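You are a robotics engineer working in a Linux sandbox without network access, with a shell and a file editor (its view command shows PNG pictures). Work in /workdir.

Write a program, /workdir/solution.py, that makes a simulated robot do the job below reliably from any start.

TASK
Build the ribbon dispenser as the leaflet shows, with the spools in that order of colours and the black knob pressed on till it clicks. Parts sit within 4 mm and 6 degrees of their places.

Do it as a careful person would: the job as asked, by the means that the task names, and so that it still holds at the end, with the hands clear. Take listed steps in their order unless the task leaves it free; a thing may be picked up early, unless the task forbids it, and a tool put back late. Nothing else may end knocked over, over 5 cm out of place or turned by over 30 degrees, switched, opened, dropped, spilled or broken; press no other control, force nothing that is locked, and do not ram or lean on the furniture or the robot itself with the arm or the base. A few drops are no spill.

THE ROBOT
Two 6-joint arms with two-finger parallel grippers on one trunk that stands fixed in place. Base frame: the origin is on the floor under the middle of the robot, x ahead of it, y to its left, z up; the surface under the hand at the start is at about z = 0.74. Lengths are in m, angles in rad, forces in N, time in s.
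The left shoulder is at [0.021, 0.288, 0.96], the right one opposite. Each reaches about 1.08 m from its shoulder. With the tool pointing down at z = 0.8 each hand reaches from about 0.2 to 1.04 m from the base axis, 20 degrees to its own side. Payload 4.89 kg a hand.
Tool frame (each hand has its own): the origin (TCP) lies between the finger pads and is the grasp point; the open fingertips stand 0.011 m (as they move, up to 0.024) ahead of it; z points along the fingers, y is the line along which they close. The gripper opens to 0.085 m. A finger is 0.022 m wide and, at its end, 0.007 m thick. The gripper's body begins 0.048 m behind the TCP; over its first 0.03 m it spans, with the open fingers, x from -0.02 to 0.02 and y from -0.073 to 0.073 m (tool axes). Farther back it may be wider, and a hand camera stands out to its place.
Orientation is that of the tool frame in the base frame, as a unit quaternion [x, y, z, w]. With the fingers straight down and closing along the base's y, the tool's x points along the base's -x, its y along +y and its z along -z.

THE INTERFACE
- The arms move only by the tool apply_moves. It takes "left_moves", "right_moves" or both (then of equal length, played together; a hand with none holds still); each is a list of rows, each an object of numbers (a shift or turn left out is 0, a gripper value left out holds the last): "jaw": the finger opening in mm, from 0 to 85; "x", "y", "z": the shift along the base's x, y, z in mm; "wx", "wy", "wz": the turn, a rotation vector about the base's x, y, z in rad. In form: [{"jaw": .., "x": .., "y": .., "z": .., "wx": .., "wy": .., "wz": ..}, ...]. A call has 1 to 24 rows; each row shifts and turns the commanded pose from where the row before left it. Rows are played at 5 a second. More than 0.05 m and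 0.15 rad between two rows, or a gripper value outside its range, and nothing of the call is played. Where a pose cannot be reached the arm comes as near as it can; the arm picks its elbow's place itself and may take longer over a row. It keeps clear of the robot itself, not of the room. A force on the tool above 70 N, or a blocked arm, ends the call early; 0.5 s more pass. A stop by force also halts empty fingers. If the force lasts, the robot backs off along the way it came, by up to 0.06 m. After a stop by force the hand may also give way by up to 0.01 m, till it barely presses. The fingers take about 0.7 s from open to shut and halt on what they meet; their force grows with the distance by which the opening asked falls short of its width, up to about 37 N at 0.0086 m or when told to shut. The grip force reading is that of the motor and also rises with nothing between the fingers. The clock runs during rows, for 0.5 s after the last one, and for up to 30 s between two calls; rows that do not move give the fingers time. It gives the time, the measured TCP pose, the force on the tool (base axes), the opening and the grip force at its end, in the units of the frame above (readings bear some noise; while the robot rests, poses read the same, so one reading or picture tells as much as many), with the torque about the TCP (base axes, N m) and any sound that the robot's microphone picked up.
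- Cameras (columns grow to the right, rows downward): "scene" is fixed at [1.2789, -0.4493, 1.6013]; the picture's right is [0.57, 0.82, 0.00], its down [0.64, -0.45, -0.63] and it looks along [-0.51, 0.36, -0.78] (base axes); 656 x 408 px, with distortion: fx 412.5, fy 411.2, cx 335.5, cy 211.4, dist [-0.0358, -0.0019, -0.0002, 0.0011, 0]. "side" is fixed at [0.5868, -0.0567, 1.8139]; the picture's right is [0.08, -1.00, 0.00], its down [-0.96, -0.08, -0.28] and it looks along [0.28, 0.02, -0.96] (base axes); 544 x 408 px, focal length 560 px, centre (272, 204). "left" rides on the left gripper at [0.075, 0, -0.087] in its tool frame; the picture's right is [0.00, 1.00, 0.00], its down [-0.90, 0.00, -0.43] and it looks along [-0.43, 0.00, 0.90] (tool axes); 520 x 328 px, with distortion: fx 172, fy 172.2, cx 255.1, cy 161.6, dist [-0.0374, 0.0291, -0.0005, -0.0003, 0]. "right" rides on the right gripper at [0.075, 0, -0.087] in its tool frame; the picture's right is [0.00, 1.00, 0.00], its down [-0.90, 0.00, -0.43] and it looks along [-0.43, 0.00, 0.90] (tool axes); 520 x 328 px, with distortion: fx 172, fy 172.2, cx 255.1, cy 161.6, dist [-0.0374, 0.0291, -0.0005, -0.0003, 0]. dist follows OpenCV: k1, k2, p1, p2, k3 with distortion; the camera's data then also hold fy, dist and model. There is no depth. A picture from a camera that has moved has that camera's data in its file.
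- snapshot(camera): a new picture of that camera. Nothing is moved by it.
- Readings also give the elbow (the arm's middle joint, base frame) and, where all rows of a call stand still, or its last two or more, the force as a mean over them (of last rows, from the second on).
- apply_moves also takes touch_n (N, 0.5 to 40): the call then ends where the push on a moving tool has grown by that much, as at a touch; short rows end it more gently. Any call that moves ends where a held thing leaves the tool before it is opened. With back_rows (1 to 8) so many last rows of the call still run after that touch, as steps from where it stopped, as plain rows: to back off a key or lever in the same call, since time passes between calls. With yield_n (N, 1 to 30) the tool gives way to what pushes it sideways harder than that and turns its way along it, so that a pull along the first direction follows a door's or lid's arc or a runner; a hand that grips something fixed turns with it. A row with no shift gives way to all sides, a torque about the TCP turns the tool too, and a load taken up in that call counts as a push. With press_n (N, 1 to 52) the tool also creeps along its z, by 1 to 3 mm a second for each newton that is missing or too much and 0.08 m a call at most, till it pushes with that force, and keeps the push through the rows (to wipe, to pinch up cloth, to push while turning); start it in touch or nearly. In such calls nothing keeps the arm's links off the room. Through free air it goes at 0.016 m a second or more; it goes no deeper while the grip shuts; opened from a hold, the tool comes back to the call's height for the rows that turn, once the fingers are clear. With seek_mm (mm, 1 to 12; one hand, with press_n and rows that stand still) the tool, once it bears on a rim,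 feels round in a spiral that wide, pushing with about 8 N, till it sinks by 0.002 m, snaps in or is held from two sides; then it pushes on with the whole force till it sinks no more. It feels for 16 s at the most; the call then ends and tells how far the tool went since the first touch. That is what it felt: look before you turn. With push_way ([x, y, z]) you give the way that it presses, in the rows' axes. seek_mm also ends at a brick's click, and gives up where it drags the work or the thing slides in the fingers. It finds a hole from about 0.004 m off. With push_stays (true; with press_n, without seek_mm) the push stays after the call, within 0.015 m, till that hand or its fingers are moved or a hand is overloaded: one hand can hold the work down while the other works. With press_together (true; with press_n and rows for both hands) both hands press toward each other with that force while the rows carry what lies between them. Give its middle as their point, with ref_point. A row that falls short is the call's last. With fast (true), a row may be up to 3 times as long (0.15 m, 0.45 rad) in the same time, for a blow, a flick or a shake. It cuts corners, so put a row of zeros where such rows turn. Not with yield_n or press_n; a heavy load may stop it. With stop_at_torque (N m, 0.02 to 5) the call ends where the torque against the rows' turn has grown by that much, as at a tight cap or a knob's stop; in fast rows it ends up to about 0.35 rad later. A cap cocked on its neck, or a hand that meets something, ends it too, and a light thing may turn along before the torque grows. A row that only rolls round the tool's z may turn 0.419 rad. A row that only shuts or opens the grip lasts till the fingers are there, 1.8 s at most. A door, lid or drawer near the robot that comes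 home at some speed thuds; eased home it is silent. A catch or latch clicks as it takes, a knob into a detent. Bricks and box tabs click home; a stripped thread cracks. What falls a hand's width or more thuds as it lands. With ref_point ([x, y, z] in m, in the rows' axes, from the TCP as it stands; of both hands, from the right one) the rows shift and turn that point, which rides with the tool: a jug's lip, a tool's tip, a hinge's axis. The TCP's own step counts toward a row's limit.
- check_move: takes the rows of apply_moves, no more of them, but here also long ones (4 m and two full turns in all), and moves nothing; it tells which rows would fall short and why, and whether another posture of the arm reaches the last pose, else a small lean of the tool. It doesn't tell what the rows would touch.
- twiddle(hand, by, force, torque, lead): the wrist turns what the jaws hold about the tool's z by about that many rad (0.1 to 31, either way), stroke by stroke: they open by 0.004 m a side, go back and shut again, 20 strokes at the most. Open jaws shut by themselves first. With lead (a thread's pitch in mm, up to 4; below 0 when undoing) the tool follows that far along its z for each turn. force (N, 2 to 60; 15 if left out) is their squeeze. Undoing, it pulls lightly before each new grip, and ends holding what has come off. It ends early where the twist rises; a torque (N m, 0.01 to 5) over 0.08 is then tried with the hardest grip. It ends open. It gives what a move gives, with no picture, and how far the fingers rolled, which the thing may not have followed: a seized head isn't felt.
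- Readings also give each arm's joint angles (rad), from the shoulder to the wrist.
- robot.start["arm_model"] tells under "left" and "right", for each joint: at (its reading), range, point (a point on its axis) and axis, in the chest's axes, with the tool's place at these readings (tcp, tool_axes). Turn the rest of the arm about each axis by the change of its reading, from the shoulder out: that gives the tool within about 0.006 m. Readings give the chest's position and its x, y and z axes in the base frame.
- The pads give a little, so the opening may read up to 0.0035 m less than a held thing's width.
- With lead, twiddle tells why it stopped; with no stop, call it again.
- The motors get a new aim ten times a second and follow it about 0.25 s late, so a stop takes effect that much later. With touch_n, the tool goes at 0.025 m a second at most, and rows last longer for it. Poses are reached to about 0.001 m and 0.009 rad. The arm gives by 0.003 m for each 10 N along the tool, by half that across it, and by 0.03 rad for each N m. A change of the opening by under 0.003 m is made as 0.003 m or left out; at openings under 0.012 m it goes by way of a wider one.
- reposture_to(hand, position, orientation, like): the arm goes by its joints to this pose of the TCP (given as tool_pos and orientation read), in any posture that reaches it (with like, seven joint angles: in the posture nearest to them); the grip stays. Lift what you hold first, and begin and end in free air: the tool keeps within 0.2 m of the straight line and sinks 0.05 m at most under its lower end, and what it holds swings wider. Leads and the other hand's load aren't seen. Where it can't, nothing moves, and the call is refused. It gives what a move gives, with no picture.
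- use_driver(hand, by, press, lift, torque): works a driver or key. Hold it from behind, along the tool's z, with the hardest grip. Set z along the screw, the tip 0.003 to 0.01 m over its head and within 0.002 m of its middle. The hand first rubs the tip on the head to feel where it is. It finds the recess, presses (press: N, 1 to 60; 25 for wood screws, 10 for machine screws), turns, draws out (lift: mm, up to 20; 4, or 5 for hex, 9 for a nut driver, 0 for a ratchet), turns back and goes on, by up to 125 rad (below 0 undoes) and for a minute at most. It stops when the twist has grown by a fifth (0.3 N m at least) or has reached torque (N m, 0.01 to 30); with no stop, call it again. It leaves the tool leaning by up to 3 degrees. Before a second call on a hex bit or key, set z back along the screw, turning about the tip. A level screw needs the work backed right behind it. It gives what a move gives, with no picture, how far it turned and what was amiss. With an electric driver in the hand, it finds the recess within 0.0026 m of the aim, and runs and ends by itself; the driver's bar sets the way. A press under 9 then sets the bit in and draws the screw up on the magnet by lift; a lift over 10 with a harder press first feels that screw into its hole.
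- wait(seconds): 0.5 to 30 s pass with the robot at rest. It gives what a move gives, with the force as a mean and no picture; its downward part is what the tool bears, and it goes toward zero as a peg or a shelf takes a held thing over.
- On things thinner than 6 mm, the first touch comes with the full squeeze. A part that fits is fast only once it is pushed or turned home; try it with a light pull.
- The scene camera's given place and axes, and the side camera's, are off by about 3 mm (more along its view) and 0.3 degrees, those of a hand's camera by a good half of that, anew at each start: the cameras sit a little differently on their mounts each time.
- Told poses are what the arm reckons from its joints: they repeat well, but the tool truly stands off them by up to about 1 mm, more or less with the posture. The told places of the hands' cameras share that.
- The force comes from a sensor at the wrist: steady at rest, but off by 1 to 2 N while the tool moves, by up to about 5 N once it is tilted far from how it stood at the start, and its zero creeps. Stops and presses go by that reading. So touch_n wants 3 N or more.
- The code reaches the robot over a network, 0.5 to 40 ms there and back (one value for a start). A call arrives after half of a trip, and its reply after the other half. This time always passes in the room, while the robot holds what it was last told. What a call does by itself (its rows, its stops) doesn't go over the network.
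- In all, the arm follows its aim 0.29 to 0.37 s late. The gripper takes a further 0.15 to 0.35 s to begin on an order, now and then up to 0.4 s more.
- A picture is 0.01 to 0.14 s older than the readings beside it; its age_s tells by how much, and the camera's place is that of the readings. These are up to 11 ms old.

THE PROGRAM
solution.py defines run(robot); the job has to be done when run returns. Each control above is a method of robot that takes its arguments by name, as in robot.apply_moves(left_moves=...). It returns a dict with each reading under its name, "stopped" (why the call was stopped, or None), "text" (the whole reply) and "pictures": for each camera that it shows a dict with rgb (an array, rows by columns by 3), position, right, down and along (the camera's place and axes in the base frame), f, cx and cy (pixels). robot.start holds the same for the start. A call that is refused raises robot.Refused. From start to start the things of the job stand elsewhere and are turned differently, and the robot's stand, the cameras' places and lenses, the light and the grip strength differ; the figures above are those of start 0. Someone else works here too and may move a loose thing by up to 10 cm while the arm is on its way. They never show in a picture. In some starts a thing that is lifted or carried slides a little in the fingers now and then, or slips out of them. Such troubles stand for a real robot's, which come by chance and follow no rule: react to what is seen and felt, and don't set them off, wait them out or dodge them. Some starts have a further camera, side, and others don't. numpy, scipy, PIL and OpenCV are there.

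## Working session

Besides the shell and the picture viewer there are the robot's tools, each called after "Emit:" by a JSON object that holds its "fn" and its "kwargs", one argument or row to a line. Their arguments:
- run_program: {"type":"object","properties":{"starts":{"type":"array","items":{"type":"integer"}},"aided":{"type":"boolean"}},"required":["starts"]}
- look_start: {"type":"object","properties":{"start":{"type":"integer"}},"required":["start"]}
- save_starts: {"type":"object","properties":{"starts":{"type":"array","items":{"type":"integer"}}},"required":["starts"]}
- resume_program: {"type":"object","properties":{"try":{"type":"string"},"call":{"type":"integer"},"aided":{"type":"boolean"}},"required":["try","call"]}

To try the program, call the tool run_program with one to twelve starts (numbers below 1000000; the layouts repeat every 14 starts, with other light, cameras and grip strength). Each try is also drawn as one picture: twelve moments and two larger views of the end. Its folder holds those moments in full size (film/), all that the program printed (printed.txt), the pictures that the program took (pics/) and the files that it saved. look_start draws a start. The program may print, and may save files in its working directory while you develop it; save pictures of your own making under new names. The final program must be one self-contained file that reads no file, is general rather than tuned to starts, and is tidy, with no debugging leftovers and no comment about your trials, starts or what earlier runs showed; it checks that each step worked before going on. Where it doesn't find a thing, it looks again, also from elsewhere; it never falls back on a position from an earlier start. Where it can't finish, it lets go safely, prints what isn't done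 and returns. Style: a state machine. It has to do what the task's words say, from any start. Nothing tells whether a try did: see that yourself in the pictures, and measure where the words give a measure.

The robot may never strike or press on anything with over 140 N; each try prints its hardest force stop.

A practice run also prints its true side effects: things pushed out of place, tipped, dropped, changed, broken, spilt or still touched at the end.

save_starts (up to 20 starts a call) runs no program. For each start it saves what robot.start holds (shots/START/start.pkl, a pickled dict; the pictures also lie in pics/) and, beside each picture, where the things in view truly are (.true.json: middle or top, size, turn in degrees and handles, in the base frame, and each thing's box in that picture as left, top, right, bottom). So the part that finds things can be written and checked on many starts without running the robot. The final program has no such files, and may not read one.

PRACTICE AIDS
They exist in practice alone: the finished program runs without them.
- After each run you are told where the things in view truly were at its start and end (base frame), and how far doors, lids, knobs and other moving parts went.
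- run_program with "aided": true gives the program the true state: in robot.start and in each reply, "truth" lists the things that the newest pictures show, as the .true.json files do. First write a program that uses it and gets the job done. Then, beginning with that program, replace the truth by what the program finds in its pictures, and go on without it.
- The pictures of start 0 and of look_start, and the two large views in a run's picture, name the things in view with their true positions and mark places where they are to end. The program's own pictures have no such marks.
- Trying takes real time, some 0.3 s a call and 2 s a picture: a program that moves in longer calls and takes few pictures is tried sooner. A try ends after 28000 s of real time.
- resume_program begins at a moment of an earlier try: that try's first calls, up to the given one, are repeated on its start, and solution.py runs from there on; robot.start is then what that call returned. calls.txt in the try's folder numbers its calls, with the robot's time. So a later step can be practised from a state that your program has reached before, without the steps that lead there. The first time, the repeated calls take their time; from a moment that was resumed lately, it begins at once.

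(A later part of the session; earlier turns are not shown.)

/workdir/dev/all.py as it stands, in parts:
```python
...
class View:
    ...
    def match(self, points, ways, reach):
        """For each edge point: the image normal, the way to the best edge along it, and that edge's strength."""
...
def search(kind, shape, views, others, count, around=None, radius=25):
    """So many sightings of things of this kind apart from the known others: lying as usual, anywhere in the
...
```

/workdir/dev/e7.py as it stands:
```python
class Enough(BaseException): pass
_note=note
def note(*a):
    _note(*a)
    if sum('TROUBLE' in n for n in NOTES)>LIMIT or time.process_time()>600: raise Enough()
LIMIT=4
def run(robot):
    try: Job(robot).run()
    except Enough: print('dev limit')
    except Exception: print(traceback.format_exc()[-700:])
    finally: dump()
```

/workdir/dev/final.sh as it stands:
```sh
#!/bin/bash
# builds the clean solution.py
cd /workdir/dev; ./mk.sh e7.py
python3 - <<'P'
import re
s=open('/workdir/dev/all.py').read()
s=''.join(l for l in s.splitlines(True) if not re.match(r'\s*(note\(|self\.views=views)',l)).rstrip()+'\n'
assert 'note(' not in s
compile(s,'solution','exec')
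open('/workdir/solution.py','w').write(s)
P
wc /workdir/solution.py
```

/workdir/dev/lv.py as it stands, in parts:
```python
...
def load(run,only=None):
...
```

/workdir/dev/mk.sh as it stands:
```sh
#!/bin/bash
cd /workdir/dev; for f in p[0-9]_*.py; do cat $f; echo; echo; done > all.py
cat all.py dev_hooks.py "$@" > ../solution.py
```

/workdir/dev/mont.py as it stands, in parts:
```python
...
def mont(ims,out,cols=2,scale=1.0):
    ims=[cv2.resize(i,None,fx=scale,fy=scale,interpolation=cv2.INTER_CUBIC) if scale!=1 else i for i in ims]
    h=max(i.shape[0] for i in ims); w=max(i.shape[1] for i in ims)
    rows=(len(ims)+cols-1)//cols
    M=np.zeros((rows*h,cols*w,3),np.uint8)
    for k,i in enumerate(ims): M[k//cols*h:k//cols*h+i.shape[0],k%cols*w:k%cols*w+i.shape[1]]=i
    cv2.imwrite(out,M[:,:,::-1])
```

Emit:
{"fn": "run_program", "kwargs": {
  "starts": [41,42,43,44,45,46,47,48,49,50,51,52]
}}

```text
start 41: the program ran to its end; ended at 1163 s after 703 calls; force stops 0; side effects: none; picture: runs/018_start41/film.png
truly, at the start (base frame, m): dispenser base middle [0.767, -0.106, 0.755], turned 178.0 degrees; purple satin spool middle [0.789, 0.292, 0.757], turned 98.0 degrees; teal satin spool middle [0.865, 0.112, 0.757], turned -21.0 degrees; yellow satin spool middle [0.861, 0.283, 0.757], turned -93.0 degrees; pink satin spool middle [0.738, 0.126, 0.757], turned -96.0 degrees; red satin spool middle [0.84, 0.208, 0.757], turned 153.0 degrees; beech cheek middle [0.841, -0.265, 0.777], turned -86.0 degrees; beech cheek middle [0.846, -0.325, 0.777], turned -86.0 degrees; spindle middle [0.766, -0.351, 0.76], turned 4.0 degrees; brass guide bar middle [0.713, -0.355, 0.76], turned -176.0 degrees; end knob middle [0.944, -0.47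, 0.75], turned 30.0 degrees; frame board middle [0.798, -0.353, 0.749], turned -86.0 degrees; spool board middle [0.815, 0.201, 0.743], turned -93.0 degrees
truly, at the end (base frame, m): dispenser base middle [0.765, -0.037, 0.755], turned -88.0 degrees; purple satin spool middle [0.78, 0.015, 0.786], turned -178.0 degrees; teal satin spool middle [0.781, -0.01, 0.786], turned 2.0 degrees; yellow satin spool middle [0.783, -0.037, 0.785], turned 1.0 degrees; pink satin spool middle [0.784, -0.062, 0.786], turned 2.0 degrees; red satin spool middle [0.783, -0.089, 0.786], turned 2.0 degrees; beech cheek middle [0.764, 0.033, 0.777], turned -88.0 degrees; beech cheek middle [0.769, -0.107, 0.777], turned -88.0 degrees; spindle middle [0.782, -0.037, 0.785], turned 2.0 degrees; brass guide bar middle [0.736, -0.037, 0.778], turned 2.0 degrees; end knob middle [0.78, 0.051, 0.785], turned -178.0 degrees
The ribbon dispenser is built.

start 42: the program ran to its end; ended at 1565 s after 766 calls; force stops 0; side effects: disp guide on the floor; picture: runs/018_start42/film.png
truly, at the start (base frame, m): dispenser base middle [0.86, -0.036, 0.755], turned -37.0 degrees; purple satin spool middle [0.796, 0.323, 0.757], turned -57.0 degrees; teal satin spool middle [0.852, 0.141, 0.757], turned -79.0 degrees; yellow satin spool middle [0.888, 0.361, 0.757], turned 167.0 degrees; pink satin spool middle [0.76, 0.208, 0.755], turned 63.0 degrees; red satin spool middle [0.909, 0.23, 0.757], turned -5.0 degrees; beech cheek middle [0.915, -0.232, 0.777], turned -90.0 degrees; beech cheek middle [0.915, -0.292, 0.777], turned -90.0 degrees; spindle middle [0.834, -0.312, 0.76], turned 0.0 degrees; brass guide bar middle [0.78, -0.312, 0.76], turned 180.0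 degrees; end knob middle [0.965, -0.426, 0.756], turned 131.0 degrees; frame board middle [0.865, -0.317, 0.749], turned -90.0 degrees
truly, at the end (base frame, m): dispenser base middle [0.766, -0.03, 0.755], turned -89.0 degrees; purple satin spool middle [0.783, 0.023, 0.785], turned -179.0 degrees; teal satin spool middle [0.784, -0.004, 0.786], turned 1.0 degrees; yellow satin spool middle [0.784, -0.029, 0.786], turned 1.0 degrees; pink satin spool middle [0.783, -0.055, 0.786], turned -179.0 degrees; red satin spool middle [0.784, -0.082, 0.785], turned -179.0 degrees; beech cheek middle [0.766, 0.04, 0.777], turned -89.0 degrees; beech cheek middle [0.768, -0.1, 0.777], turned -89.0 degrees; spindle middle [0.783, -0.03, 0.785], turned 1.0 degrees; brass guide bar middle [0.7, 0.272, 0.009], turned -146.0 degrees; end knob middle [0.782, 0.058, 0.785], turned -179.0 degrees
Not fitted: guide bar (no way to take the guide bar).

start 43: the program ran to its end; ended at 897 s after 561 calls; force stops 0; side effects: none; picture: runs/018_start43/film.png
truly, at the start (base frame, m): dispenser base middle [0.85, -0.004, 0.755], turned -123.0 degrees; purple satin spool middle [0.759, 0.358, 0.757], turned -90.0 degrees; teal satin spool middle [0.788, 0.177, 0.755], turned -164.0 degrees; yellow satin spool middle [0.88, 0.397, 0.757], turned -86.0 degrees; pink satin spool middle [0.758, 0.274, 0.757], turned -90.0 degrees; red satin spool middle [0.889, 0.254, 0.756], turned 125.0 degrees; beech cheek middle [0.849, -0.172, 0.777], turned -88.0 degrees; beech cheek middle [0.85, -0.232, 0.777], turned -88.0 degrees; spindle middle [0.77, -0.255, 0.76], turned 2.0 degrees; brass guide bar middle [0.716, -0.256, 0.76], turned -178.0 degrees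; end knob middle [0.981, -0.303, 0.75], turned -173.0 degrees; frame board middle [0.801, -0.259, 0.749], turned -88.0 degrees; spool board middle [0.801, 0.315, 0.743], turned -90.0 degrees
truly, at the end (base frame, m): dispenser base middle [0.765, 0.008, 0.755], turned -89.0 degrees; purple satin spool middle [0.781, 0.06, 0.785], turned 1.0 degrees; teal satin spool middle [0.78, 0.035, 0.786], turned 1.0 degrees; yellow satin spool middle [0.783, 0.008, 0.786], turned -179.0 degrees; pink satin spool middle [0.782, -0.017, 0.785], turned 1.0 degrees; red satin spool middle [0.782, -0.044, 0.785], turned 1.0 degrees; beech cheek middle [0.765, 0.078, 0.777], turned -89.0 degrees; beech cheek middle [0.767, -0.062, 0.777], turned -89.0 degrees; spindle middle [0.781, 0.008, 0.785], turned 1.0 degrees; brass guide bar middle [0.735, 0.007, 0.778], turned 1.0 degrees; end knob middle [0.78, 0.095, 0.785], turned 1.0 degrees
The ribbon dispenser is built.

start 44: the program ran to its end; ended at 804 s after 538 calls; force stops 0; side effects: none; picture: runs/018_start44/film.png
truly, at the start (base frame, m): dispenser base middle [0.803, -0.048, 0.755], turned -87.0 degrees; purple satin spool middle [0.775, 0.291, 0.757], turned -80.0 degrees; teal satin spool middle [0.787, 0.099, 0.754], turned -75.0 degrees; yellow satin spool middle [0.788, 0.364, 0.757], turned 16.0 degrees; pink satin spool middle [0.87, 0.104, 0.751], turned 121.0 degrees; red satin spool middle [0.918, 0.257, 0.755], turned 153.0 degrees; beech cheek middle [0.857, -0.232, 0.777], turned -90.0 degrees; beech cheek middle [0.857, -0.292, 0.777], turned -90.0 degrees; spindle middle [0.776, -0.312, 0.76], turned 0.0 degrees; brass guide bar middle [0.722, -0.312, 0.76],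 turned -180.0 degrees; end knob middle [0.661, -0.294, 0.75], turned 62.0 degrees; frame board middle [0.807, -0.317, 0.749], turned -90.0 degrees
truly, at the end (base frame, m): dispenser base middle [0.803, -0.05, 0.755], turned -87.0 degrees; purple satin spool middle [0.818, 0.002, 0.785], turned 3.0 degrees; teal satin spool middle [0.82, -0.023, 0.785], turned 3.0 degrees; yellow satin spool middle [0.821, -0.05, 0.785], turned 3.0 degrees; pink satin spool middle [0.822, -0.075, 0.786], turned -177.0 degrees; red satin spool middle [0.822, -0.101, 0.786], turned 3.0 degrees; beech cheek middle [0.801, 0.019, 0.777], turned -87.0 degrees; beech cheek middle [0.808, -0.12, 0.777], turned -87.0 degrees; spindle middle [0.821, -0.051, 0.785], turned 3.0 degrees; brass guide bar middle [0.775, -0.052, 0.778], turned 3.0 degrees; end knob middle [0.816, 0.037, 0.785], turned -177.0 degrees
The ribbon dispenser is built.

start 45: the program ran to its end; ended at 862 s after 558 calls; force stops 0; side effects: none; picture: runs/018_start45/film.png
truly, at the start (base frame, m): dispenser base middle [0.837, -0.081, 0.755], turned 156.0 degrees; purple satin spool middle [0.76, 0.245, 0.757], turned -90.0 degrees; teal satin spool middle [0.822, 0.061, 0.755], turned 13.0 degrees; yellow satin spool middle [0.844, 0.287, 0.757], turned -90.0 degrees; pink satin spool middle [0.711, 0.101, 0.756], turned 125.0 degrees; red satin spool middle [0.844, 0.203, 0.757], turned -90.0 degrees; beech cheek middle [0.823, -0.288, 0.777], turned -80.0 degrees; beech cheek middle [0.834, -0.347, 0.777], turned -80.0 degrees; spindle middle [0.757, -0.381, 0.76], turned 10.0 degrees; brass guide bar middle [0.704, -0.39, 0.76], turned -170.0 degrees; end knob middle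 [0.984, -0.451, 0.75], turned -69.0 degrees; spool board middle [0.802, 0.203, 0.743], turned -90.0 degrees; frame board middle [0.789, -0.38, 0.749], turned -80.0 degrees
truly, at the end (base frame, m): dispenser base middle [0.764, -0.106, 0.755], turned -90.0 degrees; purple satin spool middle [0.78, -0.054, 0.785], turned 0.0 degrees; teal satin spool middle [0.78, -0.08, 0.785], turned 180.0 degrees; yellow satin spool middle [0.78, -0.106, 0.785], turned 0.0 degrees; pink satin spool middle [0.78, -0.132, 0.785], turned 0.0 degrees; red satin spool middle [0.781, -0.158, 0.785], turned -180.0 degrees; beech cheek middle [0.765, -0.036, 0.777], turned -90.0 degrees; beech cheek middle [0.765, -0.176, 0.777], turned -90.0 degrees; spindle middle [0.781, -0.107, 0.785], turned 0.0 degrees; brass guide bar middle [0.734, -0.107, 0.778], turned 0.0 degrees; end knob middle [0.78, -0.019, 0.785], turned 0.0 degrees
The ribbon dispenser is built.

start 46: the program ran to its end; ended at 844 s after 570 calls; force stops 0; side effects: none; picture: runs/018_start46/film.png
truly, at the start (base frame, m): dispenser base middle [0.824, -0.044, 0.755], turned 18.0 degrees; purple satin spool middle [0.773, 0.291, 0.757], turned -93.0 degrees; teal satin spool middle [0.845, 0.148, 0.757], turned 97.0 degrees; yellow satin spool middle [0.828, 0.36, 0.757], turned 15.0 degrees; pink satin spool middle [0.723, 0.177, 0.757], turned -179.0 degrees; red satin spool middle [0.919, 0.265, 0.754], turned -60.0 degrees; beech cheek middle [0.844, -0.237, 0.777], turned -100.0 degrees; beech cheek middle [0.834, -0.296, 0.777], turned -100.0 degrees; spindle middle [0.751, -0.302, 0.76], turned -10.0 degrees; brass guide bar middle [0.697, -0.292, 0.76], turned 170.0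 degrees; end knob middle [0.866, -0.352, 0.756], turned -134.0 degrees; spool board middle [0.812, 0.247, 0.743], turned -93.0 degrees; frame board middle [0.78, -0.312, 0.749], turned -100.0 degrees
truly, at the end (base frame, m): dispenser base middle [0.765, -0.03, 0.755], turned -90.0 degrees; purple satin spool middle [0.782, 0.022, 0.786], turned -1.0 degrees; teal satin spool middle [0.782, -0.004, 0.786], turned 180.0 degrees; yellow satin spool middle [0.783, -0.03, 0.785], turned 179.0 degrees; pink satin spool middle [0.782, -0.056, 0.785], turned -1.0 degrees; red satin spool middle [0.781, -0.083, 0.785], turned 180.0 degrees; beech cheek middle [0.767, 0.039, 0.777], turned -90.0 degrees; beech cheek middle [0.766, -0.1, 0.777], turned -90.0 degrees; spindle middle [0.783, -0.031, 0.785], turned -1.0 degrees; brass guide bar middle [0.737, -0.03, 0.778], turned 0.0 degrees; end knob middle [0.783, 0.056, 0.785], turned -1.0 degrees
The ribbon dispenser is built.

start 47: the program ran to its end; ended at 824 s after 551 calls; force stops 0; side effects: none; picture: runs/018_start47/film.png
truly, at the start (base frame, m): dispenser base middle [0.838, 0.03, 0.755], turned -107.0 degrees; purple satin spool middle [0.804, 0.399, 0.757], turned -67.0 degrees; teal satin spool middle [0.894, 0.219, 0.757], turned -90.0 degrees; yellow satin spool middle [0.901, 0.379, 0.757], turned 8.0 degrees; pink satin spool middle [0.777, 0.187, 0.757], turned 3.0 degrees; red satin spool middle [0.983, 0.296, 0.751], turned -11.0 degrees; beech cheek middle [0.884, -0.177, 0.777], turned -91.0 degrees; beech cheek middle [0.883, -0.237, 0.777], turned -91.0 degrees; spindle middle [0.802, -0.255, 0.76], turned -1.0 degrees; brass guide bar middle [0.748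, -0.254, 0.76], turned 179.0 degrees; end knob middle [1.025, -0.294, 0.75], turned -156.0 degrees; frame board middle [0.833, -0.261, 0.749], turned -91.0 degrees; spool board middle [0.852, 0.303, 0.743], turned -90.0 degrees
truly, at the end (base frame, m): dispenser base middle [0.765, 0.009, 0.755], turned -90.0 degrees; purple satin spool middle [0.783, 0.061, 0.786], turned 0.0 degrees; teal satin spool middle [0.781, 0.035, 0.785], turned 0.0 degrees; yellow satin spool middle [0.781, 0.009, 0.786], turned 180.0 degrees; pink satin spool middle [0.783, -0.017, 0.786], turned 180.0 degrees; red satin spool middle [0.781, -0.043, 0.785], turned 180.0 degrees; beech cheek middle [0.767, 0.079, 0.777], turned -90.0 degrees; beech cheek middle [0.766, -0.061, 0.777], turned -90.0 degrees; spindle middle [0.783, 0.009, 0.785], turned 0.0 degrees; brass guide bar middle [0.737, 0.009, 0.778], turned 0.0 degrees; end knob middle [0.783, 0.096, 0.785], turned 0.0 degrees
The ribbon dispenser is built.

start 48: the program ran to its end; ended at 907 s after 593 calls; force stops 0; side effects: none; picture: runs/018_start48/film.png
truly, at the start (base frame, m): dispenser base middle [0.887, -0.028, 0.755], turned -30.0 degrees; purple satin spool middle [0.815, 0.358, 0.757], turned -118.0 degrees; teal satin spool middle [0.896, 0.151, 0.754], turned -92.0 degrees; yellow satin spool middle [0.899, 0.379, 0.757], turned -87.0 degrees; pink satin spool middle [0.8, 0.145, 0.754], turned 27.0 degrees; red satin spool middle [0.952, 0.299, 0.755], turned 167.0 degrees; beech cheek middle [0.913, -0.189, 0.777], turned -87.0 degrees; beech cheek middle [0.916, -0.249, 0.777], turned -87.0 degrees; spindle middle [0.836, -0.273, 0.76], turned 3.0 degrees; brass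 guide bar middle [0.782, -0.275, 0.76], turned -177.0 degrees; end knob middle [0.72, -0.26, 0.75], turned 65.0 degrees
truly, at the end (base frame, m): dispenser base middle [0.766, -0.019, 0.755], turned -89.0 degrees; purple satin spool middle [0.782, 0.033, 0.785], turned 1.0 degrees; teal satin spool middle [0.784, 0.007, 0.785], turned 1.0 degrees; yellow satin spool middle [0.784, -0.018, 0.786], turned -179.0 degrees; pink satin spool middle [0.783, -0.044, 0.785], turned -179.0 degrees; red satin spool middle [0.783, -0.071, 0.785], turned 1.0 degrees; beech cheek middle [0.766, 0.051, 0.777], turned -89.0 degrees; beech cheek middle [0.768, -0.088, 0.777], turned -89.0 degrees; spindle middle [0.783, -0.019, 0.785], turned 1.0 degrees; brass guide bar middle [0.737, -0.019, 0.778], turned 1.0 degrees; end knob middle [0.782, 0.069, 0.785], turned -179.0 degrees
The ribbon dispenser is built.

start 49: the program ran to its end; ended at 1525 s after 911 calls; force stops 0; side effects: none; picture: runs/018_start49/film.png
truly, at the start (base frame, m): dispenser base middle [0.86, -0.017, 0.755], turned -180.0 degrees; purple satin spool middle [0.798, 0.339, 0.757], turned -127.0 degrees; teal satin spool middle [0.911, 0.21, 0.757], turned 75.0 degrees; yellow satin spool middle [0.877, 0.367, 0.757], turned -102.0 degrees; pink satin spool middle [0.78, 0.225, 0.757], turned -163.0 degrees; red satin spool middle [0.985, 0.272, 0.751], turned 178.0 degrees; beech cheek middle [0.907, -0.182, 0.777], turned -90.0 degrees; beech cheek middle [0.907, -0.242, 0.777], turned -90.0 degrees; spindle middle [0.826, -0.262, 0.76], turned 0.0 degrees; brass guide bar middle [0.772, -0.262, 0.76], turned -180.0 degrees; end knob middle [0.977, -0.322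, 0.753], turned -160.0 degrees; frame board middle [0.857, -0.267, 0.749], turned -90.0 degrees; spool board middle [0.852, 0.303, 0.743], turned -90.0 degrees
truly, at the end (base frame, m): dispenser base middle [0.769, -0.012, 0.755], turned -90.0 degrees; purple satin spool middle [0.787, 0.039, 0.785], turned 0.0 degrees; teal satin spool middle [0.786, 0.013, 0.785], turned 0.0 degrees; yellow satin spool middle [0.787, -0.013, 0.785], turned -1.0 degrees; pink satin spool middle [0.787, -0.038, 0.785], turned 180.0 degrees; red satin spool middle [0.786, -0.065, 0.785], turned 0.0 degrees; beech cheek middle [0.771, 0.057, 0.777], turned -90.0 degrees; beech cheek middle [0.77, -0.082, 0.777], turned -90.0 degrees; spindle middle [0.786, -0.013, 0.785], turned -1.0 degrees; brass guide bar middle [0.74, -0.013, 0.778], turned 0.0 degrees; end knob middle [0.787, 0.075, 0.785], turned 179.0 degrees
The ribbon dispenser is built.

start 50: the program ran to its end; ended at 1263 s after 773 calls; force stops 0; side effects: none; picture: runs/018_start50/film.png
truly, at the start (base frame, m): dispenser base middle [0.79, 0.012, 0.755], turned -41.0 degrees; purple satin spool middle [0.76, 0.345, 0.757], turned -90.0 degrees; teal satin spool middle [0.85, 0.168, 0.755], turned -139.0 degrees; yellow satin spool middle [0.775, 0.417, 0.757], turned 10.0 degrees; pink satin spool middle [0.759, 0.237, 0.757], turned -157.0 degrees; red satin spool middle [0.873, 0.282, 0.757], turned -86.0 degrees; beech cheek middle [0.85, -0.178, 0.777], turned -91.0 degrees; beech cheek middle [0.849, -0.238, 0.777], turned -91.0 degrees; spindle middle [0.768, -0.257, 0.76], turned -1.0 degrees; brass guide bar middle [0.714, -0.256, 0.76], turned 179.0 degrees;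 end knob middle [0.893, -0.358, 0.756], turned 138.0 degrees; frame board middle [0.799, -0.262, 0.749], turned -91.0 degrees; spool board middle [0.802, 0.303, 0.743], turned -90.0 degrees
truly, at the end (base frame, m): dispenser base middle [0.763, 0.028, 0.755], turned -89.0 degrees; purple satin spool middle [0.778, 0.08, 0.785], turned 1.0 degrees; teal satin spool middle [0.779, 0.053, 0.786], turned 1.0 degrees; yellow satin spool middle [0.781, 0.028, 0.785], turned -180.0 degrees; pink satin spool middle [0.781, 0.002, 0.786], turned -179.0 degrees; red satin spool middle [0.782, -0.024, 0.786], turned -179.0 degrees; beech cheek middle [0.763, 0.098, 0.777], turned -89.0 degrees; beech cheek middle [0.766, -0.042, 0.777], turned -89.0 degrees; spindle middle [0.78, 0.027, 0.785], turned 1.0 degrees; brass guide bar middle [0.734, 0.028, 0.778], turned 1.0 degrees; end knob middle [0.779, 0.115, 0.785], turned -179.0 degrees
The ribbon dispenser is built.

start 51: the program ran to its end; ended at 959 s after 604 calls; force stops 0; side effects: none; picture: runs/018_start51/film.png
truly, at the start (base frame, m): dispenser base middle [0.905, -0.067, 0.755], turned -25.0 degrees; purple satin spool middle [0.825, 0.303, 0.757], turned 30.0 degrees; teal satin spool middle [0.818, 0.207, 0.757], turned 45.0 degrees; yellow satin spool middle [0.93, 0.368, 0.757], turned 149.0 degrees; pink satin spool middle [0.768, 0.08, 0.751], turned -169.0 degrees; red satin spool middle [0.954, 0.267, 0.754], turned -176.0 degrees; beech cheek middle [0.904, -0.234, 0.777], turned -94.0 degrees; beech cheek middle [0.899, -0.294, 0.777], turned -94.0 degrees; spindle middle [0.817, -0.308, 0.76], turned -4.0 degrees; brass guide bar middle [0.763, -0.304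, 0.76], turned 176.0 degrees; end knob middle [1.042, -0.305, 0.75], turned -82.0 degrees; spool board middle [0.852, 0.253, 0.743], turned -90.0 degrees
truly, at the end (base frame, m): dispenser base middle [0.766, -0.065, 0.755], turned -90.0 degrees; purple satin spool middle [0.782, -0.013, 0.786], turned 0.0 degrees; teal satin spool middle [0.782, -0.039, 0.785], turned 0.0 degrees; yellow satin spool middle [0.782, -0.065, 0.786], turned -179.0 degrees; pink satin spool middle [0.783, -0.09, 0.785], turned -180.0 degrees; red satin spool middle [0.782, -0.117, 0.785], turned 0.0 degrees; beech cheek middle [0.766, 0.005, 0.777], turned -90.0 degrees; beech cheek middle [0.767, -0.135, 0.777], turned -90.0 degrees; spindle middle [0.783, -0.065, 0.785], turned 0.0 degrees; brass guide bar middle [0.737, -0.066, 0.778], turned 1.0 degrees; end knob middle [0.782, 0.023, 0.785], turned 0.0 degrees
The ribbon dispenser is built.

start 52: the program ran to its end; ended at 1011 s after 625 calls; force stops 0; side effects: none; picture: runs/018_start52/film.png
truly, at the start (base frame, m): dispenser base middle [0.861, -0.093, 0.755], turned -124.0 degrees; purple satin spool middle [0.82, 0.303, 0.757], turned 175.0 degrees; teal satin spool middle [0.895, 0.066, 0.756], turned 8.0 degrees; yellow satin spool middle [0.898, 0.279, 0.757], turned -90.0 degrees; pink satin spool middle [0.766, 0.086, 0.756], turned -81.0 degrees; red satin spool middle [0.903, 0.179, 0.757], turned 24.0 degrees; beech cheek middle [0.907, -0.282, 0.777], turned -90.0 degrees; beech cheek middle [0.907, -0.342, 0.777], turned -90.0 degrees; spindle middle [0.826, -0.362, 0.76], turned 0.0 degrees; brass guide bar middle [0.772, -0.362, 0.76], turned -180.0 degrees; end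 knob middle [0.933, -0.411, 0.756], turned -51.0 degrees; spool board middle [0.856, 0.195, 0.743], turned -90.0 degrees; frame board middle [0.857, -0.367, 0.749], turned -90.0 degrees
truly, at the end (base frame, m): dispenser base middle [0.766, -0.08, 0.755], turned -90.0 degrees; purple satin spool middle [0.784, -0.027, 0.785], turned 180.0 degrees; teal satin spool middle [0.782, -0.054, 0.786], turned 0.0 degrees; yellow satin spool middle [0.783, -0.08, 0.785], turned 0.0 degrees; pink satin spool middle [0.783, -0.106, 0.786], turned 179.0 degrees; red satin spool middle [0.783, -0.132, 0.785], turned 180.0 degrees; beech cheek middle [0.767, -0.01, 0.777], turned -90.0 degrees; beech cheek middle [0.767, -0.15, 0.777], turned -90.0 degrees; spindle middle [0.783, -0.08, 0.785], turned 0.0 degrees; brass guide bar middle [0.737, -0.079, 0.778], turned 0.0 degrees; end knob middle [0.783, 0.008, 0.785], turned 0.0 degrees
The ribbon dispenser is built.
```

View /workdir/runs/018_start42/film.png

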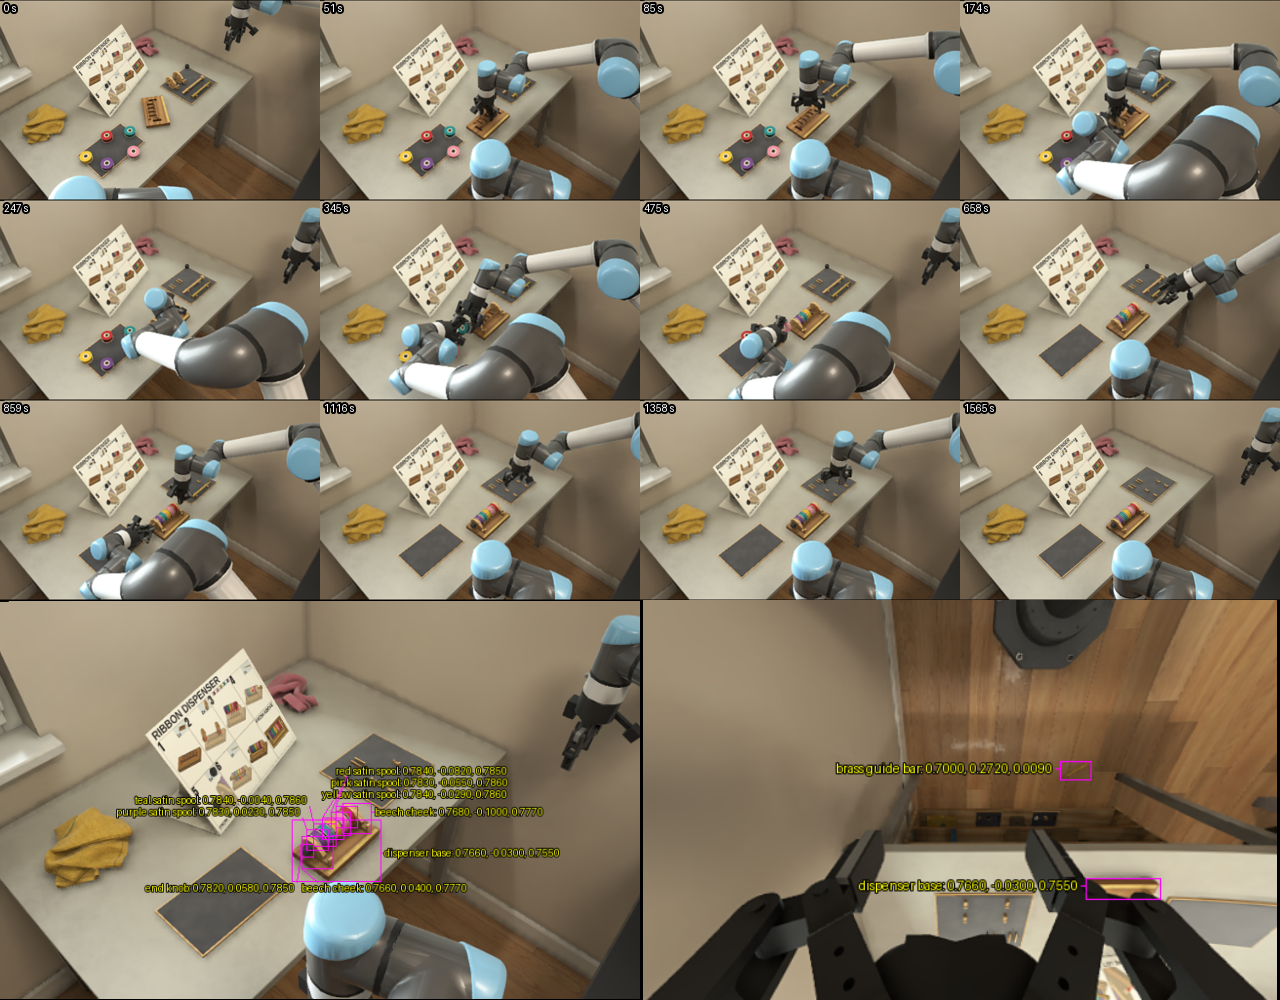

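```bash
cd /workdir/runs/018_start42; ls film; ls pics | wc -l; ls pics | tail -130 | grep png | tr '\n' ' '; sed -n '520,600p' calls.txt | awk '{printf "%s:%s%s ", $1,$2,substr($4,1,1)}'
```

```text
00_0s.png
01_51s.png
02_85s.png
03_174s.png
04_247s.png
05_345s.png
06_475s.png
07_658s.png
08_859s.png
09_1116s.png
10_1358s.png
11_1565s.png
506
675_right.png 677_right.png 680_left.png 682_left.png 684_left.png 687_right.png 689_right.png 691_right.png 693_right.png 696_right.png 698_right.png 700_right.png 703_left.png 705_left.png 707_left.png 710_right.png 712_right.png 714_right.png 716_right.png 719_right.png 721_right.png 723_right.png 726_left.png 728_left.png 730_left.png 733_right.png 735_right.png 737_right.png 739_right.png 742_right.png 744_right.png 746_right.png 749_left.png 751_left.png 753_left.png 756_right.png 758_right.png 760_right.png 762_right.png 765_right.png 767_right.png 769_right.png 772_left.png 774_left.png 776_left.png 779_right.png 781_right.png 783_right.png 785_right.png 787_right.png 789_right.png 792_right.png 795_left.png 797_left.png 799_left.png 802_right.png 804_right.png 806_right.png 810_left.png 812_left.png 814_left.png 817_right.png 819_right.png 821_right.png 823_right.png 520:818.9a 521:818.9s 522:820.8a 523:820.8s 524:821.9a 525:822.8a 526:823.7a 527:825.8a 528:827.3a 529:828.6a 530:833.8a 531:836.9a 532:836.9s 533:837.0s 534:840.5a 535:841.4a 536:842.3a 537:843.2a 538:844.2a 539:845.1a 540:846.0a 541:846.0s 542:846.0s 543:849.5a 544:850.4a 545:851.3a 546:852.2a 547:856.4a 548:858.9a 549:860.8a 550:863.5a 551:864.4a 552:865.3a 553:866.2a 554:867.2a 555:868.1a 556:869.0a 557:870.9a 558:872.6a 559:873.9a 560:875.3a 561:875.3s 562:875.3s 563:882.0a 564:883.9a 565:883.9s 566:886.2a 567:886.2s 568:888.5a 569:888.5s 570:891.2a 571:891.2s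 572:893.1a 573:893.1s 574:894.1a 575:895.0a 576:896.0a 577:898.1a 578:899.4a 579:900.7a 580:902.4a 581:903.7a 582:906.8a 583:909.1a 584:909.1s 585:910.7a 586:910.7s 587:912.4a 588:912.5s 589:915.4a 590:917.7a 591:917.7s 592:919.2a 593:919.3s 594:921.4a 595:921.4s 596:922.7a 597:922.8s 598:951.6a 599:951.6s 600:953.9a 
```

```bash
cd /workdir/runs/018_start42; python3 - <<'E'
import glob,json,cv2,sys
sys.path.insert(0,'/workdir/dev'); from mont import mont
fs=sorted(glob.glob('pics/*.png'))
sn=[l.split() for l in open('calls.txt') if 'snapshot' in l]
fs=[f for f in fs if not f.startswith('pics/000')]
print(len(fs),len(sn))
sel=[(f,s) for f,s in zip(fs,sn) if 568<int(s[0])<594]
print(sel[0],[s[0] for f,s in sel])
mont([cv2.imread(f)[...,::-1] for f,s in sel[:2]+sel[4:8]],'/tmp/m.png',2)
E
```

```text
249 249
('pics/618_right.png', ['569', '888.5', 's', 'snapshot']) ['569', '571', '573', '584', '586', '588', '591', '593']
```

View /tmp/m.png

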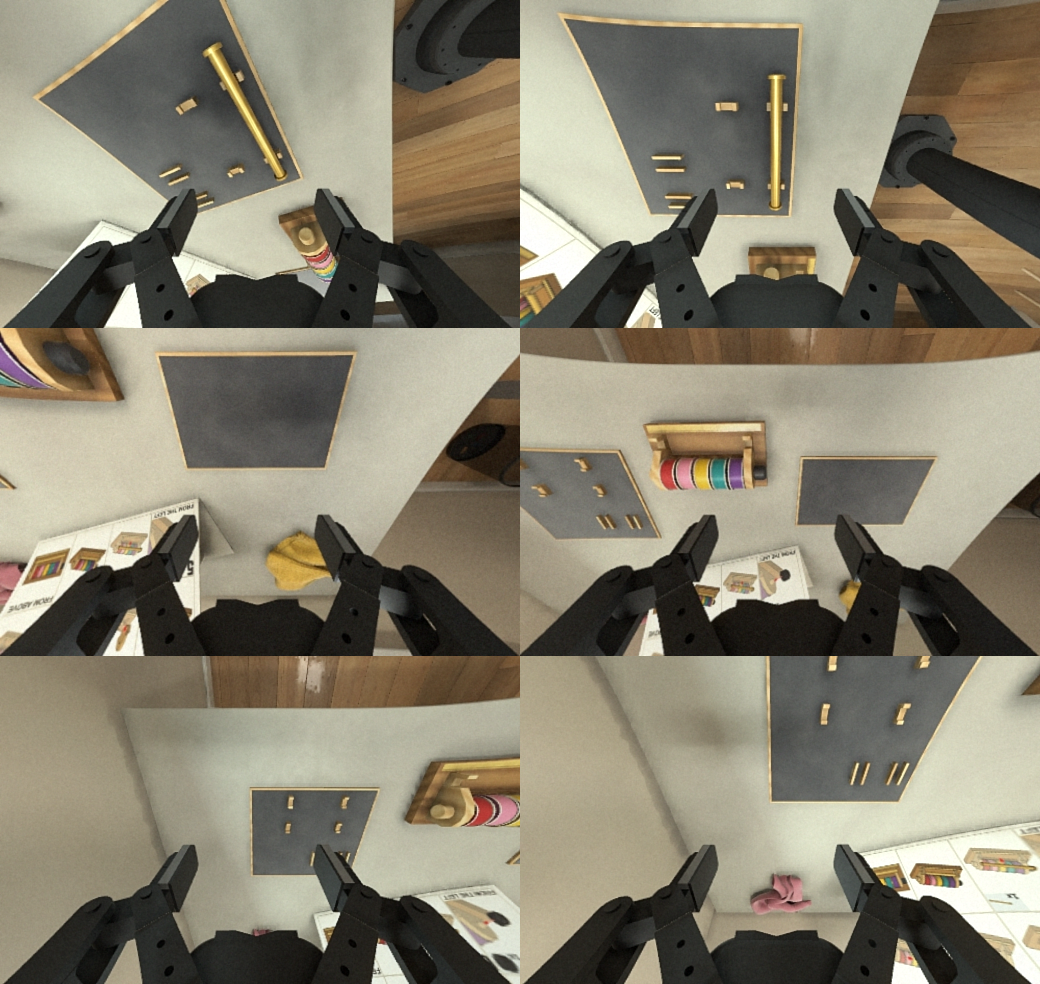

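```bash
cd /workdir/dev; cat > t26.py <<'E'
import pickle,glob,re,numpy as np
np.set_printoptions(precision=0,suppress=True)
col={'1':'purple','2':'teal','3':'yellow','4':'pink','5':'red'}
for d in sorted(glob.glob('/workdir/runs/01[3-7]_*')):
    N=open(d+'/notes.txt').read().splitlines(); L=None
    for i,l in enumerate(N):
        m=re.match(r'(\d+)/\d+ TROUBLE \w+ hand: the (guide bar|spindle|spool \d) has slipped',l)
        if not m: continue
        L=L or pickle.load(open(d+'/log.pkl','rb')); t=int(m.group(1)); name=m.group(2); key=col.get(name[-1],name)
        at=re.search(r'DROP.*\[(.*)\]',N[i-1]); seq=[]
        for v in L:
            if t<v['read']['t']<t+45:
                seq+=[(round(v['read']['t']-t),np.array(x['centre'])*1e3,x.get('yaw')) for x in v['truth'] or [] if key in x['name']]
        if 'spool' in name and seq and seq[-1][1][2]<762 and seq[-1][1][2]>700: continue
        thud=[int(re.match(r'\d+',x).group())-t for x in N[i-2:i+8] if 'thud' in x]
        print(d[14:],name,at.group(1) if at else 'natural',thud,*([seq[0],seq[-1][:2]] if seq else []))
E
./py t26.py | sed 's/array//g;s/_start/ /'
```

```text
013 25 spool 4 natural [] (5, ([779.,  79., 764.]), -83.0) (43, ([779.,  79., 764.]))
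014 101 spindle  777.7 -279.1  786.2 [-5] (7, ([ 777., -288.,  754.]), 17.0) (40, ([ 777., -288.,  754.]))
014 101 guide bar  720.8 -230.9  871.9 [] (5, ([ 725., -200.,  749.]), -94.0) (43, ([ 725., -200.,  749.]))
014 104 spindle  789.1 -201.3  844.4 [-4] (8, ([ 819., -264.,  757.]), -144.0) (39, ([ 819., -264.,  757.]))
014 105 spool 3 852.9 313.5 863.6 [-4] (5, ([868., 344., 757.]), -114.0) (42, ([1204.,  423.,  762.]))
014 105 spindle  781.8 -180.6  815.2 [] (6, ([ 794., -203.,  754.]), 12.0) (42, ([ 794., -203.,  754.]))
014 106 spindle  785.3 -177.3  843.6 [-4] (8, ([ 788., -192.,  754.]), 14.0) (44, ([ 788., -192.,  754.]))
014 108 spool 4 771.7  77.  863.1 [] (6, ([798.,  50., 766.]), -98.0) (43, ([798.,  50., 766.]))
014 108 spindle  783.7 -260.2  815.3 [-4] (7, ([ 789., -282.,  754.]), -140.0) (38, ([ 789., -282.,  754.]))
014 108 guide bar  751.7 -221.5  871.4 [-5] (5, ([ 764., -287.,  761.]), -145.0) (44, ([ 764., -287.,  761.]))
014 109 spool 5 natural [] (6, ([776.,  81., 764.]), 57.0) (44, ([776.,  81., 764.]))
014 109 spool 5 781.5 -32.1 876.6 [] (7, ([777.,  16., 823.]), 57.0) (44, ([777.,  16., 823.]))
014 110 spindle  781.8 -178.1  815.  [-4] (6, ([ 748., -213.,  755.]), 177.0) (45, ([ 748., -213.,  755.]))
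015 112 spool 2 781.8  -6.3 878.4 [-3] (10, ([784.,  47., 766.]), -57.0) (39, ([784.,  47., 766.]))
015 113 spool 3 841.5 367.7 861.3 [-4] (5, ([865., 395., 757.]), -84.0) (44, ([1154.,  423.,  762.]))
015 113 spindle  777.9 -169.4  786.6 [] (7, ([ 784., -179.,  754.]), 18.0) (37, ([ 784., -179.,  754.]))
015 114 spool 3 819.1 -46.5 846.  [-1] (11, ([ 73., 659.,  26.]), 109.0) (38, ([ 73., 659.,  26.]))
015 115 spindle  780.7 -277.5  786.5 [-4] (8, ([ 780., -291.,  754.]), 17.0) (39, ([ 780., -291.,  754.]))
015 115 guide bar  708.1 -351.2  870.3 [-1] (5, ([ 474., -464.,    9.]), 39.0) (20, ([ 474., -464.,    9.]))
015 116 spindle  776.  -230.9  874.4 [-3] (6, ([ 749., -308.,  760.]), -9.0) (41, ([ 749., -308.,  760.]))
015 117 spindle  783.4 -173.4  816.6 [-4] (7, ([ 769., -203.,  755.]), 178.0) (42, ([ 769., -203.,  755.]))
015 118 spool 2 809.8 136.7 860.3 [] (5, ([844., 148., 764.]), -80.0) (38, ([844., 148., 764.]))
015 118 spindle  785.4 -198.8  784.2 [] (6, ([ 818., -197.,  754.]), -22.0) (41, ([ 818., -197.,  754.]))
015 119 spool 4 782.9 -38.5 843.8 [] (10, ([783., -63., 794.]), -170.0) (43, ([783., -63., 794.]))
015 120 spool 4 natural [-2] (9, ([799., 103., 766.]), 24.0) (43, ([799., 103., 766.]))
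015 120 spindle  785.6 -182.5  787.9 [-4] (8, ([ 786., -194.,  754.]), 14.0) (40, ([ 786., -194.,  754.]))
015 120 guide bar  717.5 -199.3  869.7 [] (5, ([ 712., -256.,  760.]), 179.0) (44, ([ 712., -256.,  760.]))
015 121 spindle  781.6 -237.8  786.3 [-4] (8, ([ 791., -247.,  754.]), 174.0) (43, ([ 791., -247.,  754.]))
015 122 spool 2 780.3 -31.  877.4 [-3] (9, ([774.,  41., 766.]), -3.0) (44, ([774.,  41., 766.]))
015 122 spool 5 778.6  37.1 880.5 [-3] (10, ([774.,  33., 762.]), 10.0) (43, ([774.,  33., 762.]))
015 122 spindle  782.1 -260.9  785.7 [] (7, ([ 793., -294.,  754.]), -140.0) (44, ([ 793., -294.,  754.]))
015 123 spool 3 884.  289.7 861.9 [-4] (5, ([901., 314., 757.]), -109.0) (42, ([1204.,  373.,  762.]))
015 123 guide bar  764.7 -254.5  872.  [-2] (5, ([ 342., -321.,    9.]), -179.0) (19, ([ 342., -321.,    9.]))
017 29 spool 3 natural [] (10, ([818., 124., 763.]), 132.0) (38, ([818., 124., 763.]))
017 33 spool 5 natural [] (10, ([641., 141., 766.]), 150.0) (40, ([641., 141., 766.]))
```

```bash
cd /workdir/dev
sed -i 's/^LIMIT=4/LIMIT=8/; s/>600/>900/' e7.py; sed -i "s/'>600'/'>900'/" e9.py; ./mk.sh e7.py
```

```text
(no output)
```

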